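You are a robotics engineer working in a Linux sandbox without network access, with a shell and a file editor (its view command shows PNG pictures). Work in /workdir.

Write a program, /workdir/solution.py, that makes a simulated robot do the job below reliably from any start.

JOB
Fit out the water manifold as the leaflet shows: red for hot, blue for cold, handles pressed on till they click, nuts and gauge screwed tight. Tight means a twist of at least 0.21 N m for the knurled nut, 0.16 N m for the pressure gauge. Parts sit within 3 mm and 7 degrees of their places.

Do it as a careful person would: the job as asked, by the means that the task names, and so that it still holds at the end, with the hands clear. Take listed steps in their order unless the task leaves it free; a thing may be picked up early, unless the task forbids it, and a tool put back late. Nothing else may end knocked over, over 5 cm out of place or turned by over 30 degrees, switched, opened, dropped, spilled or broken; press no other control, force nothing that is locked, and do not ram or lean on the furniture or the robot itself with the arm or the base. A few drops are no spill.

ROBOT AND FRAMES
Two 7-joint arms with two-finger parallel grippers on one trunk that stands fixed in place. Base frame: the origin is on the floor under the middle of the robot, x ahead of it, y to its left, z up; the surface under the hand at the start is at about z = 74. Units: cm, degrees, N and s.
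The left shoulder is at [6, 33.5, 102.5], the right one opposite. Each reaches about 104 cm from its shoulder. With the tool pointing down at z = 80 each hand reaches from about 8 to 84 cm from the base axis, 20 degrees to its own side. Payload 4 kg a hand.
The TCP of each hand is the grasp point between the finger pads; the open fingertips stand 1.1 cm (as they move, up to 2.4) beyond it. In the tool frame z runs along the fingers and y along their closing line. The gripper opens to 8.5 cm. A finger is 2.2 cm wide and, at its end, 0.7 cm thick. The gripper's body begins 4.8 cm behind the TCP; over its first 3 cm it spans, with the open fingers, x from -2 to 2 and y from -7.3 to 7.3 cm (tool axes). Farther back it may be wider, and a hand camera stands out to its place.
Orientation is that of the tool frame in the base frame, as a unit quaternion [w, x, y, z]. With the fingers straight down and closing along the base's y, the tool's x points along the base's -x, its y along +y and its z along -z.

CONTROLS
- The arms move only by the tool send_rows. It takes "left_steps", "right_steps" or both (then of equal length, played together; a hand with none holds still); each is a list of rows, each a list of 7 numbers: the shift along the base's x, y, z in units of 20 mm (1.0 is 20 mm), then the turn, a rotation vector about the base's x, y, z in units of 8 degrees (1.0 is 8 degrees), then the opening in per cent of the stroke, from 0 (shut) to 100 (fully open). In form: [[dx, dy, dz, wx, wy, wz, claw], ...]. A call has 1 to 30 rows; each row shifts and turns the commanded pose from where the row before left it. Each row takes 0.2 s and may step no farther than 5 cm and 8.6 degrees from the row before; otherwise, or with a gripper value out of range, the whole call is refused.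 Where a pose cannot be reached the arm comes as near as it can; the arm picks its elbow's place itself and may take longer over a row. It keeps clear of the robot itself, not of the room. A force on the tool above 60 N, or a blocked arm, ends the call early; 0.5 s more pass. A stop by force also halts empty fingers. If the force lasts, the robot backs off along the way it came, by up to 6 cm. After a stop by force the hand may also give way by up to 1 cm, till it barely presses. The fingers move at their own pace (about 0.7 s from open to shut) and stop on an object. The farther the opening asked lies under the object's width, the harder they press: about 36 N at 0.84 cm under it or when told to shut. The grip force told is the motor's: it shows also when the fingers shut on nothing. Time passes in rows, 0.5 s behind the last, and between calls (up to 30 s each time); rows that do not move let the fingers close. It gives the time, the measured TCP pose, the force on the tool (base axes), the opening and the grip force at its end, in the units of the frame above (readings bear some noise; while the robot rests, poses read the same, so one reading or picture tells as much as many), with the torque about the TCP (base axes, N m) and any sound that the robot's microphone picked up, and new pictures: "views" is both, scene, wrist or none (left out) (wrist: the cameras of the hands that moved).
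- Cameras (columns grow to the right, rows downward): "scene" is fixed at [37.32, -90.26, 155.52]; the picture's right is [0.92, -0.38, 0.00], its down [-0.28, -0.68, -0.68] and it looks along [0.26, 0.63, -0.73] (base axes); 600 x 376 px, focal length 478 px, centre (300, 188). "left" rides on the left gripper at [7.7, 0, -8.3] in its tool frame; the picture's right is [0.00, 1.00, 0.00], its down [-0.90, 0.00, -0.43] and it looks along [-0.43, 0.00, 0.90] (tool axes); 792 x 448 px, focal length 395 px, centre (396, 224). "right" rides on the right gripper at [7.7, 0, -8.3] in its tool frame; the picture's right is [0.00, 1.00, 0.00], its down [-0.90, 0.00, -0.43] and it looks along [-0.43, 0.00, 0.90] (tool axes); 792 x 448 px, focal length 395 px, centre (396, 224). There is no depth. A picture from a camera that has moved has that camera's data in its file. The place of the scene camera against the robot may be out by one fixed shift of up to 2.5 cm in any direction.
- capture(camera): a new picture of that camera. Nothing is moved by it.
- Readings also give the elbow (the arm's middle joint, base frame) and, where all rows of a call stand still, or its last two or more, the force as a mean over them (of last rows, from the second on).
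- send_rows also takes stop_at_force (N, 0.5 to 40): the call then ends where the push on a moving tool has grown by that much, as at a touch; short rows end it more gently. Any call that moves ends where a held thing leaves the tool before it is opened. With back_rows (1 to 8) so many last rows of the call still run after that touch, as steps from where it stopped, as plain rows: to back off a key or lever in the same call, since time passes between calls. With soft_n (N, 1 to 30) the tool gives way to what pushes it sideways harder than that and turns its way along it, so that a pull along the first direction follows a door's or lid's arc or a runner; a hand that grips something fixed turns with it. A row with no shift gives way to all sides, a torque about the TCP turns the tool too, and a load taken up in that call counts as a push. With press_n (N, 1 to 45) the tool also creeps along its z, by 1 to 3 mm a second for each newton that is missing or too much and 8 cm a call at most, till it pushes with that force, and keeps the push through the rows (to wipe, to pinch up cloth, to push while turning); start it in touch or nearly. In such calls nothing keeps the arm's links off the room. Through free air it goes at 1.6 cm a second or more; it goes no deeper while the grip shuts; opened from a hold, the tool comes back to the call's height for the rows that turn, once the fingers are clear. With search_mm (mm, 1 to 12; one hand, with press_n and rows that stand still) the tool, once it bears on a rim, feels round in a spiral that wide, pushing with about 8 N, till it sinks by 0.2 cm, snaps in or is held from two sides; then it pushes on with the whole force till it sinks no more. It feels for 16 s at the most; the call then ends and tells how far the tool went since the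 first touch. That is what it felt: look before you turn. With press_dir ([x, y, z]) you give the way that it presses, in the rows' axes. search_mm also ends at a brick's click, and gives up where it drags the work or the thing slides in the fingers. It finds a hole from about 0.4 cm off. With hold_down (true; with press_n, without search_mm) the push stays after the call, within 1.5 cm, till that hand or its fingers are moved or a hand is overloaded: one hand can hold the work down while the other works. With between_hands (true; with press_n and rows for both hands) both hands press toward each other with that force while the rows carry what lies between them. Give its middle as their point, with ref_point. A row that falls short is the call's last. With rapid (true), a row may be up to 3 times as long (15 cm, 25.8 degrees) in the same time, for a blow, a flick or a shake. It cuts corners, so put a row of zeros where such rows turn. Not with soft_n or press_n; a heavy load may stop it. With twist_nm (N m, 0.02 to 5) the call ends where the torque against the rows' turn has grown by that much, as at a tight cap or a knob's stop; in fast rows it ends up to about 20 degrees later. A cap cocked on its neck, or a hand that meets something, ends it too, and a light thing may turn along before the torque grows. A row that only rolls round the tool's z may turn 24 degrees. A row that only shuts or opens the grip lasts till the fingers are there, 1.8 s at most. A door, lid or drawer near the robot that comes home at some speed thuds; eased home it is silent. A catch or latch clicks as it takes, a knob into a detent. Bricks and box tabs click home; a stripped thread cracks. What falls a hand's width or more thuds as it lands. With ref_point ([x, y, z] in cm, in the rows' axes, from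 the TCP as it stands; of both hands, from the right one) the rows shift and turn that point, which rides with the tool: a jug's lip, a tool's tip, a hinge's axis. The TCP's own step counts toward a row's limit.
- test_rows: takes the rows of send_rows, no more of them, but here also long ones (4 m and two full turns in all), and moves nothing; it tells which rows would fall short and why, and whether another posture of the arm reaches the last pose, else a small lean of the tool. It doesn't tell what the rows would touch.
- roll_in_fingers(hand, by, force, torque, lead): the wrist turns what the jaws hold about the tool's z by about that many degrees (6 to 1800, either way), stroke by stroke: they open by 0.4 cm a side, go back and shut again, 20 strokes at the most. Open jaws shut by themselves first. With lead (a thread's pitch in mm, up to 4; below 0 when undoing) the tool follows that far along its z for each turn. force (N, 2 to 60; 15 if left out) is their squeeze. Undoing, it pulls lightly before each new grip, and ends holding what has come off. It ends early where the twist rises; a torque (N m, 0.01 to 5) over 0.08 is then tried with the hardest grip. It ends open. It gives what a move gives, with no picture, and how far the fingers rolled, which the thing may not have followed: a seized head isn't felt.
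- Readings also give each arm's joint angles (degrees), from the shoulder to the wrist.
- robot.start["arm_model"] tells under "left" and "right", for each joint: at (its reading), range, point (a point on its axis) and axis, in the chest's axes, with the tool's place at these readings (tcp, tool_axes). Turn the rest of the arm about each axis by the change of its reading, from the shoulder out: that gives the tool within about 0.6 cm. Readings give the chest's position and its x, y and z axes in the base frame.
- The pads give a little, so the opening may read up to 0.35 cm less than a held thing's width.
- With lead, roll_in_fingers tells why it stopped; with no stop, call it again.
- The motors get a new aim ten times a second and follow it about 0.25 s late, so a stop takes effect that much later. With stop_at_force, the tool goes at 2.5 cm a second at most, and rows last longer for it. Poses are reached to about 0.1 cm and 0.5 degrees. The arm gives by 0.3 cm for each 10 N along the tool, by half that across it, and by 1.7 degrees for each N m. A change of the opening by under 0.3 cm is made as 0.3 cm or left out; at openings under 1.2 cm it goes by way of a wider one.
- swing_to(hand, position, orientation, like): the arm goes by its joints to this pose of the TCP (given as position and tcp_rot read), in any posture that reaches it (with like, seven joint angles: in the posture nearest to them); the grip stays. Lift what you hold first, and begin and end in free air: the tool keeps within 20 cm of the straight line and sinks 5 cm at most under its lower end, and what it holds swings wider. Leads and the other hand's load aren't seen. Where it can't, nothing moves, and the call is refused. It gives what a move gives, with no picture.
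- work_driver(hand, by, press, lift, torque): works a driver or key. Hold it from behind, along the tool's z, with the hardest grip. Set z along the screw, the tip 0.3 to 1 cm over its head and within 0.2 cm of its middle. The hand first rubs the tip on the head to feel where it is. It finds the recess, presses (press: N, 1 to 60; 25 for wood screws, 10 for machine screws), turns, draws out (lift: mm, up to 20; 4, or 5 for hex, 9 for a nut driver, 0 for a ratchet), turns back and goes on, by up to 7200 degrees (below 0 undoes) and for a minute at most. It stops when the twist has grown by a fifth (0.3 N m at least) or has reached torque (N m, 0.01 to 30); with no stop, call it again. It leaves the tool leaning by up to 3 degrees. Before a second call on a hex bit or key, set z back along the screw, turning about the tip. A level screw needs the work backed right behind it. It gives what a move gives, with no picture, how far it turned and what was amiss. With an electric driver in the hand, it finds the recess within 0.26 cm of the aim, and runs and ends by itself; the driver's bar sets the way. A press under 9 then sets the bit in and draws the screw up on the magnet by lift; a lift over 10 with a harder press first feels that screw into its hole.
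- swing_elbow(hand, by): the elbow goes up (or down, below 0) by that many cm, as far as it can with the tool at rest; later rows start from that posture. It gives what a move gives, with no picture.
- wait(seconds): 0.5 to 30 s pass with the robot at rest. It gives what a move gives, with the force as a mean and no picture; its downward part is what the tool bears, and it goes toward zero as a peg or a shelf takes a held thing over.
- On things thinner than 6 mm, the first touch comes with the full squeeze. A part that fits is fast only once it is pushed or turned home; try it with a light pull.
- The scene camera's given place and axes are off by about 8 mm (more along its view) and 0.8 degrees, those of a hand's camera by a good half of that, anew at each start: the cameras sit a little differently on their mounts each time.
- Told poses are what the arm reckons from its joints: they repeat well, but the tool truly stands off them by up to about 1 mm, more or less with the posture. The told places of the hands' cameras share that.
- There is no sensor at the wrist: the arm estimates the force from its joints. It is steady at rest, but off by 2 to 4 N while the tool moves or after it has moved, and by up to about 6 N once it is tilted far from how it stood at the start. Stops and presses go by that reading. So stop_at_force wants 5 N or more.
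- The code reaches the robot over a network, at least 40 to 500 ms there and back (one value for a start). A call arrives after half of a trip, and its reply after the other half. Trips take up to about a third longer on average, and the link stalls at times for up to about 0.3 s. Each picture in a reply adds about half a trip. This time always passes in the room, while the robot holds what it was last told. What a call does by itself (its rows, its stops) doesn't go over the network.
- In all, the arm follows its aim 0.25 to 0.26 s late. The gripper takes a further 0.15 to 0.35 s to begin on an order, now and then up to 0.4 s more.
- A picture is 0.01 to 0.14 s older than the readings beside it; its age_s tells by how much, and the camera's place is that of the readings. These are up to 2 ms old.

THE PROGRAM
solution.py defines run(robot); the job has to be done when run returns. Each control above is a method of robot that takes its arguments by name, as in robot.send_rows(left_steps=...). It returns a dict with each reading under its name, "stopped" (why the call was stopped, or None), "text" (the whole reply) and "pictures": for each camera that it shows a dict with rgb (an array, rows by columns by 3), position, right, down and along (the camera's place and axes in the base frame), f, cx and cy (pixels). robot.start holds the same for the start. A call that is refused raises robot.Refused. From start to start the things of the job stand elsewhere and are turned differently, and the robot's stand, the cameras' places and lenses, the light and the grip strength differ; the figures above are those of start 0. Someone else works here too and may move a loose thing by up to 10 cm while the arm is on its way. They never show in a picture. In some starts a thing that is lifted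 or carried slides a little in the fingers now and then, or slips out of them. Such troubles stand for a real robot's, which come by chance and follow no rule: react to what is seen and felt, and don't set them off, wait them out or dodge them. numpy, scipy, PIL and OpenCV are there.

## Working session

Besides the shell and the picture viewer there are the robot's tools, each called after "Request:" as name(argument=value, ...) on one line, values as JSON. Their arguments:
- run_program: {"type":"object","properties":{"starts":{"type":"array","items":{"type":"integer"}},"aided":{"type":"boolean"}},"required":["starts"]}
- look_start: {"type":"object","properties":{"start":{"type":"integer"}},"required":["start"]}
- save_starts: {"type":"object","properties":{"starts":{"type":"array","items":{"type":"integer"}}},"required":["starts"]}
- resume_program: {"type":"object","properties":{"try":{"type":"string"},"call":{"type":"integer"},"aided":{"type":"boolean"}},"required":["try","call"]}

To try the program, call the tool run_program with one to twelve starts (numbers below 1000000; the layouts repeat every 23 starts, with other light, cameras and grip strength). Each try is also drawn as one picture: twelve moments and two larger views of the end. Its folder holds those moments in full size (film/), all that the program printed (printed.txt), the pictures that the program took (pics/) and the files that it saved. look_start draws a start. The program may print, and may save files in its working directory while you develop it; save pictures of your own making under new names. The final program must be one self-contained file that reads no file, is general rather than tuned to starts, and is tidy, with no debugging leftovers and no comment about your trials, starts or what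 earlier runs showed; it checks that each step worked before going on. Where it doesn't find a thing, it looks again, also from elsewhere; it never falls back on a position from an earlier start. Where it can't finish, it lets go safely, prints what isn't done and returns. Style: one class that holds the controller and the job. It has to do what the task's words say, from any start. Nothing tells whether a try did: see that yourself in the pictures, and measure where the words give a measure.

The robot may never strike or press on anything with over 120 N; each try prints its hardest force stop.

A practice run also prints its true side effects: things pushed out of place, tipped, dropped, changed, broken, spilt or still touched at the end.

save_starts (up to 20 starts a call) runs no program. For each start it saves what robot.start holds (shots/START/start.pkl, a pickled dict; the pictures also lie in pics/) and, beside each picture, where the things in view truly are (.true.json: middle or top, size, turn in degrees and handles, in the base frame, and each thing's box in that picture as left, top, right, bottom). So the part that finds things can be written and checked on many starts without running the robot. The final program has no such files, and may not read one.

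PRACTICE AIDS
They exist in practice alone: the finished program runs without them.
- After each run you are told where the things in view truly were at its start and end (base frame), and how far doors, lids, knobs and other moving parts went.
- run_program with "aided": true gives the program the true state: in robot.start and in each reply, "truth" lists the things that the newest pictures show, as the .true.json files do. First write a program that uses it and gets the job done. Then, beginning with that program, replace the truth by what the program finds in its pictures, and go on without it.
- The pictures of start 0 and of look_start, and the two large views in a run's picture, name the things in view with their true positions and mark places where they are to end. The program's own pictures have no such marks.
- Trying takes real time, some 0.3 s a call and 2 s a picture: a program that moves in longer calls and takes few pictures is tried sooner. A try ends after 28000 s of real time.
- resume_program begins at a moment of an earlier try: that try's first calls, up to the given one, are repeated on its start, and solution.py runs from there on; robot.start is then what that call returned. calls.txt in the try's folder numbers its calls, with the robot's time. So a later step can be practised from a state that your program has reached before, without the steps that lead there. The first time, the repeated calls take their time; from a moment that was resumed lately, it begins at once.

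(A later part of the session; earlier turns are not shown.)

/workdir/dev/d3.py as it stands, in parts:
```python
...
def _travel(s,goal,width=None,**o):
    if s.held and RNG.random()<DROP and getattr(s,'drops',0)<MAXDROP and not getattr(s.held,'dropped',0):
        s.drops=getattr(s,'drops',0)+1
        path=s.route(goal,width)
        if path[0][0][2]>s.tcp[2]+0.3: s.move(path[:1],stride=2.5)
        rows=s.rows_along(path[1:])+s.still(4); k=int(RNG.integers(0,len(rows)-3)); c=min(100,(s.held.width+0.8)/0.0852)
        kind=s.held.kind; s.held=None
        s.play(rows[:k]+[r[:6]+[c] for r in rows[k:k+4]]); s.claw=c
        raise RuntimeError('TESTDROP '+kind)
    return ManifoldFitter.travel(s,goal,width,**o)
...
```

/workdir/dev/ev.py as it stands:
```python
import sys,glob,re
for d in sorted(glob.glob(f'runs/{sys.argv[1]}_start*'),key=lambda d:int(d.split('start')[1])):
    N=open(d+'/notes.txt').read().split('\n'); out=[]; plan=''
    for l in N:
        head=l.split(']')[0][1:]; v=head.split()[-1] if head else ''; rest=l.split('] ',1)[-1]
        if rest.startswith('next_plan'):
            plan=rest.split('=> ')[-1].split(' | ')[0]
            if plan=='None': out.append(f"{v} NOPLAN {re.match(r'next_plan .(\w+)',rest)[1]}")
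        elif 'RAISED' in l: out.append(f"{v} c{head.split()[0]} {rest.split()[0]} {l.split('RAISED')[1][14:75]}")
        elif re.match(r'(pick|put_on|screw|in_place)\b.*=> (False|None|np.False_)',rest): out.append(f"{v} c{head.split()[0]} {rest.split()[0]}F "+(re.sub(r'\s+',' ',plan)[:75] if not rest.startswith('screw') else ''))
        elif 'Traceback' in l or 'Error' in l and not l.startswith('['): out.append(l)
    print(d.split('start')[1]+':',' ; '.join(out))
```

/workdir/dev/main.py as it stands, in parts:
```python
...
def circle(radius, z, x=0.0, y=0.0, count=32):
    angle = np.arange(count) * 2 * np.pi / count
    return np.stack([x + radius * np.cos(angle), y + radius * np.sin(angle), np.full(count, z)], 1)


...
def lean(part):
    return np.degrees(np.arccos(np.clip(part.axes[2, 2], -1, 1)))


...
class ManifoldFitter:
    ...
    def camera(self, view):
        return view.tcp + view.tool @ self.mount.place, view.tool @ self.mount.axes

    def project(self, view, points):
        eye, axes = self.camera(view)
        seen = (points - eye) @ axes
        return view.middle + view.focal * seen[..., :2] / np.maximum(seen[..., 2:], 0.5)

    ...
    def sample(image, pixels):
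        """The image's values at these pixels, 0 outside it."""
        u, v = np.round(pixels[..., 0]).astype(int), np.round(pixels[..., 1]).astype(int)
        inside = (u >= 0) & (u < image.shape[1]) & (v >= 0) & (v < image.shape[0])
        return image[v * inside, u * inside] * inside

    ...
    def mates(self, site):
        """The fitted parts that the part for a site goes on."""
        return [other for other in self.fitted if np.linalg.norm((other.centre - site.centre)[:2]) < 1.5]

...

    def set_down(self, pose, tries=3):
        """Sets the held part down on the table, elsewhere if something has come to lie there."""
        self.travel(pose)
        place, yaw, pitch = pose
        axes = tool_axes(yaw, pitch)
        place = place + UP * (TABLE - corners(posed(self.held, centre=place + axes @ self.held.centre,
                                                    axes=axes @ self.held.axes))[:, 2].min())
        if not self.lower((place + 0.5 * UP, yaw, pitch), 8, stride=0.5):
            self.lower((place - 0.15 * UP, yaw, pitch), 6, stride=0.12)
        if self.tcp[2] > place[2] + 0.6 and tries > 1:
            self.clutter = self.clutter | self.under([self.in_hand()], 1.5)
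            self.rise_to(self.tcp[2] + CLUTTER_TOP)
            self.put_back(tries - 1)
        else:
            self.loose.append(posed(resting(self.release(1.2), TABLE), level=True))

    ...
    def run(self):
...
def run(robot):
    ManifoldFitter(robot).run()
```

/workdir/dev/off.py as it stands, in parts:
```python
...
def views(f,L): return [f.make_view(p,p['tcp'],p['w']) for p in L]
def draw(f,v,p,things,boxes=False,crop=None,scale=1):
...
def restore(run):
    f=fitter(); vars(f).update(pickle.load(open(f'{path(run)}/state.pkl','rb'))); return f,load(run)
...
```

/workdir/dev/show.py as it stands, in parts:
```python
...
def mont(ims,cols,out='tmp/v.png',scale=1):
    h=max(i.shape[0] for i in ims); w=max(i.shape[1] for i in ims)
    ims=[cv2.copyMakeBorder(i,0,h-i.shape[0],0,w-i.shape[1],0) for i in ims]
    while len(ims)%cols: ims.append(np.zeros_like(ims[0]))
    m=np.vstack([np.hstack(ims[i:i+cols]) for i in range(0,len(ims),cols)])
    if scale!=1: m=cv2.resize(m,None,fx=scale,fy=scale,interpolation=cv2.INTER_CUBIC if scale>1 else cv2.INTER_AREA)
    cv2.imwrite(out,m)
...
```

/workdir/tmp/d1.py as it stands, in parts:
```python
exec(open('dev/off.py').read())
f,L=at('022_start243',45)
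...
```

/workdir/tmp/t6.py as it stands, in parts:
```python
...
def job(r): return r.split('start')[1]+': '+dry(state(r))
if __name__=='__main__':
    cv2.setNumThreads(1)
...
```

```bash
cd /workdir; rm -rf runs/023_start242; python - <<'E'
import subprocess,re
o=subprocess.run('python dev/ev.py 023',shell=True,capture_output=True,text=True).stdout
for l in o.split('\n'):
    ev=l.split(' ; '); out=[]; last=None;n=0
    for e in ev:
        e=e.replace("'TESTDROP ","DROP ").replace("')","").replace('put_on ','').replace('set_down ','sd ')
        k=re.sub(r'^(\d+: )?v\d+ (c\d+ )?','',e)[:22]
        if k==last: n+=1; continue
        if n: out[-1]+=f' x{n+1}'
        n=0; last=k; out.append(e[:80])
    print(' ; '.join(out)[:700])
E
```

```text
244: v14 c41 DROP handle ; v18 c58 sd DROP handle ; v24 NOPLAN handle x3 ; v52 c169 sd 'the part slipped out of the fingers ; v56 c186 sd DROP handle ; v60 c201 sd DROP ferrule ; v66 NOPLAN handle x3 ; v91 c281 sd DROP gauge ; v99 c320 screw 'out of reach ; v102 NOPLAN gauge ; v123 c451 DROP pipe ; v126 NOPLAN pipe x3 ; v168 NOPLAN handle x6 ; v228 NOPLAN pipe
245: v13 c16 pickF <stand handle[ 43.9 -40.49 74.79] l103 s0.90 hold[71. 45.] sk ; v17 c29 sd DROP handle ; v23 c74 DROP handle ; v30 NOPLAN handle x3 ; v56 c183 DROP handle ; v64 c238 sd DROP handle x2 ; v81 c389 'the part slipped out of the fingers ; v85 c402 DROP pipe ; v90 NOPLAN pipe ; v123 NOPLAN handle
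246: v13 c24 sd DROP gauge ; v21 c56 sd DROP handle ; v25 c64 pickF <stand handle[ 47.81 -47.56 74.79] l103 s0.82 hold[200. 45.] sk0 a ; v34 c132 sd DROP handle x2 ; v47 c227 DROP handle ; v51 c242 sd DROP handle ; v61 NOPLAN gauge ; v73 c339 look_around 'out of reach ; v73 c339 clear_up 'out of reach ; v73 c339 look_everywhere 'out of reach ; v73 NOPLAN gauge
247: v20 c103 sd DROP handle x2 ; v33 c194 DROP handle ; v37 c209 sd DROP handle x2 ; v51 c355 DROP pipe ; v78 c546 'the part slipped out of the fingers
249: v13 c22 sd DROP handle x3 ; v49 c341 DROP ferrule ; v63 c426 DROP nut x2 ; v71 c455 pickF <fit nut[ 52.79 -17.64 75.2 ] l0 s0.68 hold[255. 0.] sk0 as0 -> [ ; v75 c467 pickF <fit nut[ 52.7 -17.85 75.2 ] l0 s0.67 hold[285. 0.] sk0 as0 -> [  ; v79 c478 pickF <fit nut[ 52.68 -17.77 75.2 ] l0 s0.67 hold[225. -4.] sk0 as0 ->  ; v89 c565 put_onF <fit nut[ 50.76 -19.71 75.21] l0 s0.72 hold[255. 0.] sk0 as0 -> x3 ; v101 c674 put_onF <fit nut[ 50.69 -34.02 75.23] l1 s0.71 hold[240. 0.] sk0 as0 - ; v105 c712 put_onF <fit nut[ 50.7 -34.39 75.22] l1 s0.72 hold[225. 0.] sk0 as0 -> x9 ; v141 c1044 put_onF <fit nut[ 50.82 -34.45 75.22] l1 s0.68 hold[225. 0.] sk0 as0  x3 ; v153 c1158 put_onF <fit nut[ 5
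250: v13 c24 sd DROP handle x2 ; v26 c132 look_around 'out of reach ; v27 c142 sd DROP handle ; v32 c170 pick 'out of reach ; v39 c218 DROP gauge ; v49 c325 DROP pipe ; v62 c405 DROP ferrule ; v66 c434 put_onF <fit ferrule[ 80.76 -49.22 74.5 ] l0 s0.79 hold[195. -16.] sk0  ; v71 NOPLAN ferrule x3 ; v110 c559 in_placeF <fit nut[ 76.64 -24.22 75.2 ] l0 s0.75 hold[210. -8.] sk0 as ; v114 c586 put_onF <fit nut[67.51 10.04 75.2 ] l0 s0.83 hold[225. -12.] sk0 as0 - ; v118 c621 put_onF <fit nut[ 61.79 -46.82 75.2 ] l0 s0.77 hold[225. 0.] sk0 as0 - ; v122 c654 put_onF <fit nut[ 45.64 -19.71 75.2 ] l0 s0.82 hold[255. 0.] sk0 as0 - ; v126 c688 put_onF <fit nut[ 45.75 -19.94 75.22] l1 s0.80 hold[255. 0
251: v14 c39 DROP handle ; v20 c72 sd DROP handle ; v39 c271 DROP pipe ; v44 NOPLAN pipe x3 ; v71 c344 DROP pipe ; v88 NOPLAN pipe
252: v14 c39 DROP handle ; v22 c100 sd DROP handle ; v27 c135 DROP handle ; v31 c150 sd DROP handle ; v34 NOPLAN handle x3 ; v61 c224 DROP handle ; v65 c238 sd DROP handle ; v103 NOPLAN handle
257: v14 c36 sd DROP handle ; v18 c45 pickF <lay handle[ 50.68 -47.63 74.79] l103 s0.88 hold[173. 0.] sk0 as0  ; v26 c103 sd DROP handle x2 ; v30 c123 look_around 'out of reach ; v30 NOPLAN handle ; v44 c156 pick 'out of reach ; v51 c208 sd DROP handle ; v67 c371 DROP pipe ; v75 c415 DROP ferrule
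261: v13 c24 sd DROP handle ; v18 c55 DROP handle ; v22 c72 sd DROP handle x2 ; v32 NOPLAN handle x3 ; v58 c179 DROP handle ; v67 c255 sd DROP handle ; v100 NOPLAN handle
266: v16 c47 pickF <lay handle[ 71.3 -42.32 74.79] l103 s0.91 hold[149. 0.] sk0  ; v20 c60 sd DROP handle ; v30 c144 DROP handle ; v43 c315 pick 'out of reach ; v53 c379 DROP ferrule ; v71 c491 sd DROP nut
```

```bash
cd /workdir; cat > tmp/d3.py <<'E'
exec(open('dev/off.py').read())
def best(f,L,c,n=2,r=6,size=300,things=()):
    V=[views(f,[p])[0] for p in L]; rk=[]
    for v,p in zip(V,L):
        if f.sample(v.open,f.project(v,c+circle(2.5,0,count=8))).all():
            e=f.camera(v)[0]; rk.append((np.linalg.norm(e-c)**2/(e[2]-c[2]),len(rk),v,p))
    rk.sort(key=lambda x:x[:2]); out=[];used=[]
    for _,_,v,p in rk:
        if all(np.linalg.norm(f.camera(v)[0]-u)>7 for u in used) and len(out)<n:
            used.append(f.camera(v)[0]); out.append(draw(f,v,p,things,crop=(c,r,size),scale=2))
    return out
if __name__=='__main__':
  ims=[]
  for run in sys.argv[1:]:
    f,L=restore(run); T=[]
    for p in L[::-1][:40]:
        for t in p.get('truth') or []:
            if not any(t['name']==u['name'] and np.linalg.norm(np.subtract(t['centre'],u['centre']))<0.5 for u in T): T.append(t)
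    for site in f.open_sites:
        if len(f.mates(site))!={"ferrule": 1, "nut": 2}.get(site.kind, 0): continue
        for t in T:
            if site.kind in t['name'] and (site.colour in t['name'] or site.colour in('plain','brass')) and t['centre'][2]<80.5 and not t.get('done'):
                t['done']=1; c=np.array(t['centre']); 
                kn=[q for q in f.loose if q.kind==site.kind and np.linalg.norm(q.centre-c)<3]
                print(run,t['name'],c,'local',(c-f.manifold.centre),'tilt',t['tilt'],'known',[(q.centre,round(lean(q)),round(q.score,2)) for q in kn])
                for im in best(f,L[-20:],c,things=kn): cv2.putText(im,run[9:],(3,14),0,.5,(0,255,255)); ims.append(im)
                break
  mont(ims,4)
E
python tmp/d3.py 023_start244 023_start245 023_start246 023_start251 023_start252 023_start261
```

```text
023_start245 red valve handle [63.6 -5.3 77. ] local [ 6.1  13.19  3.  ] tilt 0 known [(array([64.28, -7.38, 77.05]), 0, 0.82)]
023_start251 red pipe [58.8 -4.8 76.6] local [1.35 8.69 2.6 ] tilt 90 known [(array([58.76, -4.66, 76.6 ]), 90, 0.87)]
023_start261 red valve handle [ 69.4 -22.   76.6] local [1.88 6.49 2.6 ] tilt 103 known [(array([ 69.45, -21.99,  76.59]), 103, 0.76)]
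```

View /workdir/tmp/v.png

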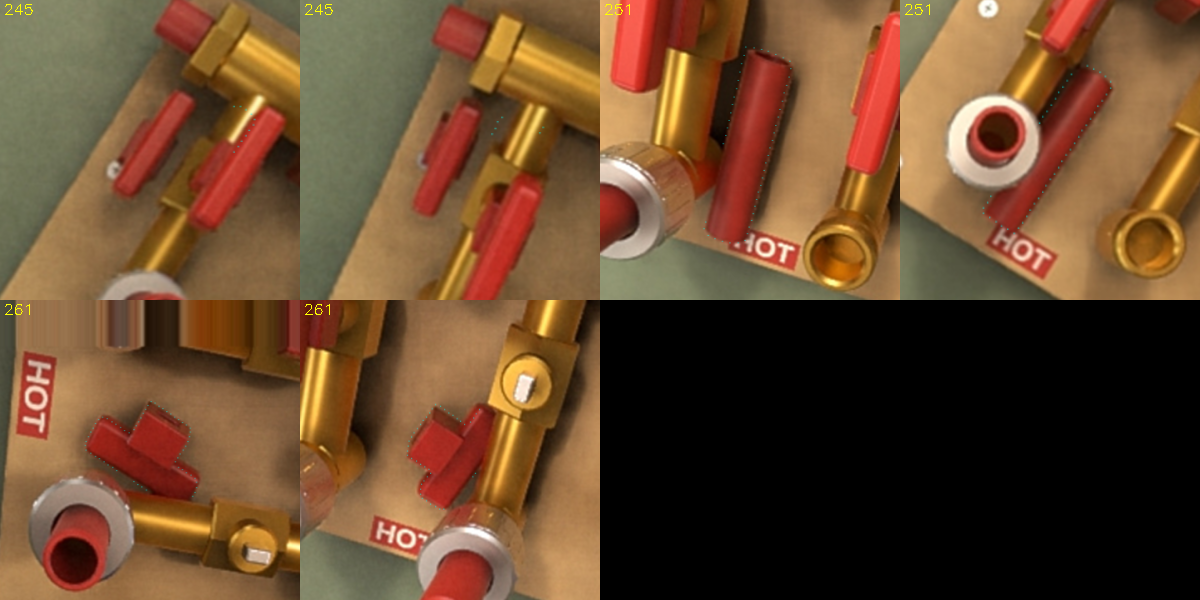

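```bash
cd /workdir; python - <<'E'
exec(open('dev/off.py').read())
ims=[]
for run,idx in (('023_start244',(22,64)),('023_start252',(32,)),('023_start249',(50,)),('023_start250',(63,)),('023_start246',(-1,))):
    f,L=restore(run)
    for i in idx:
        im=L[i]['rgb'][:,:,::-1].copy(); cv2.putText(im,run[9:]+f' {i}',(3,24),0,.8,(0,255,255),2); ims.append(im)
    print(run,f.manifold.centre,[(q.kind,q.centre,round(lean(q)),round(q.score,2)) for q in f.loose])
mont(ims,2,scale=0.8)
E
grep "^\[" runs/023_start244/notes.txt | cut -c1-230 | sed -n '/v18\]/,/v24\]/p' | grep "look_ar\|recover"; grep "^\[" runs/023_start252/notes.txt | cut -c1-230 | sed -n '/v31\]/,/v34\]/p' | grep "look_ar\|recover"; grep "^\[" runs/023_start246/notes.txt | cut -c1-230 | sed -n '/v13\]/,/v17\]/p' | grep "look_ar\|recover\|next"
```

```text
023_start244 [ 57.53 -23.47  74.  ] [('nut', array([ 50.8 , -28.85,  75.2 ]), 0, 0.83), ('handle', array([ 61.97, -45.17,  75.25]), 180, 0.95), ('ferrule', array([ 46.29, -41.24,  74.5 ]), 0, 0.84), ('handle', array([ 63.17, -22.2 ,  77.05]), 0, 0.66)]
023_start252 [ 57.49 -18.48  74.  ] [('handle', array([ 75.82, -40.5 ,  75.25]), 180, 0.89)]
023_start249 [ 62.52 -23.6   74.  ] [('nut', array([ 50.66, -34.29,  75.24]), 1, 0.68)]
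023_start250 [ 57.5  -23.48  74.  ] [('ferrule', array([48.91,  2.63, 75.09]), 90, 0.66), ('nut', array([ 45.84, -19.97,  75.22]), 1, 0.83)]
023_start246 [ 57.5 -23.5  74. ] [('gauge', array([52.28, 31.78, 76.3 ]), 0, 0.66)]
[60 t165 v18] recover (TESTDROP handle) => None | tcp [ 68.15 -47.29  83.57] w 5.75
[64 t175 v21] look_around ([ 68.14 -47.27  77.58]) => (gauge[ 79.03 -31.58  76.3 ] l0 s0.32,nut[ 67.93 -34.04  77.38] l90 s0.32,none) | tcp [ 66.91 -42.67  93.59] w 8.47
[152 t355 v31] recover (TESTDROP handle) => None | tcp [ 72.06 -41.17  83.75] w 5.87
[157 t366 v34] look_around ([ 72.09 -41.23  77.8 ]) => (ferrule[ 68.29 -53.38  75.09] l90 s0.31,none) | tcp [ 70.39 -36.83  93.51] w 8.47
[26 t90 v13] recover (TESTDROP gauge) => None | tcp [ 61.69 -19.75  92.88] w 6.32
[29 t99 v16] look_around ([ 61.62 -19.74  86.83]) => () | tcp [ 58.41 -16.23  93.52] w 8.53
```

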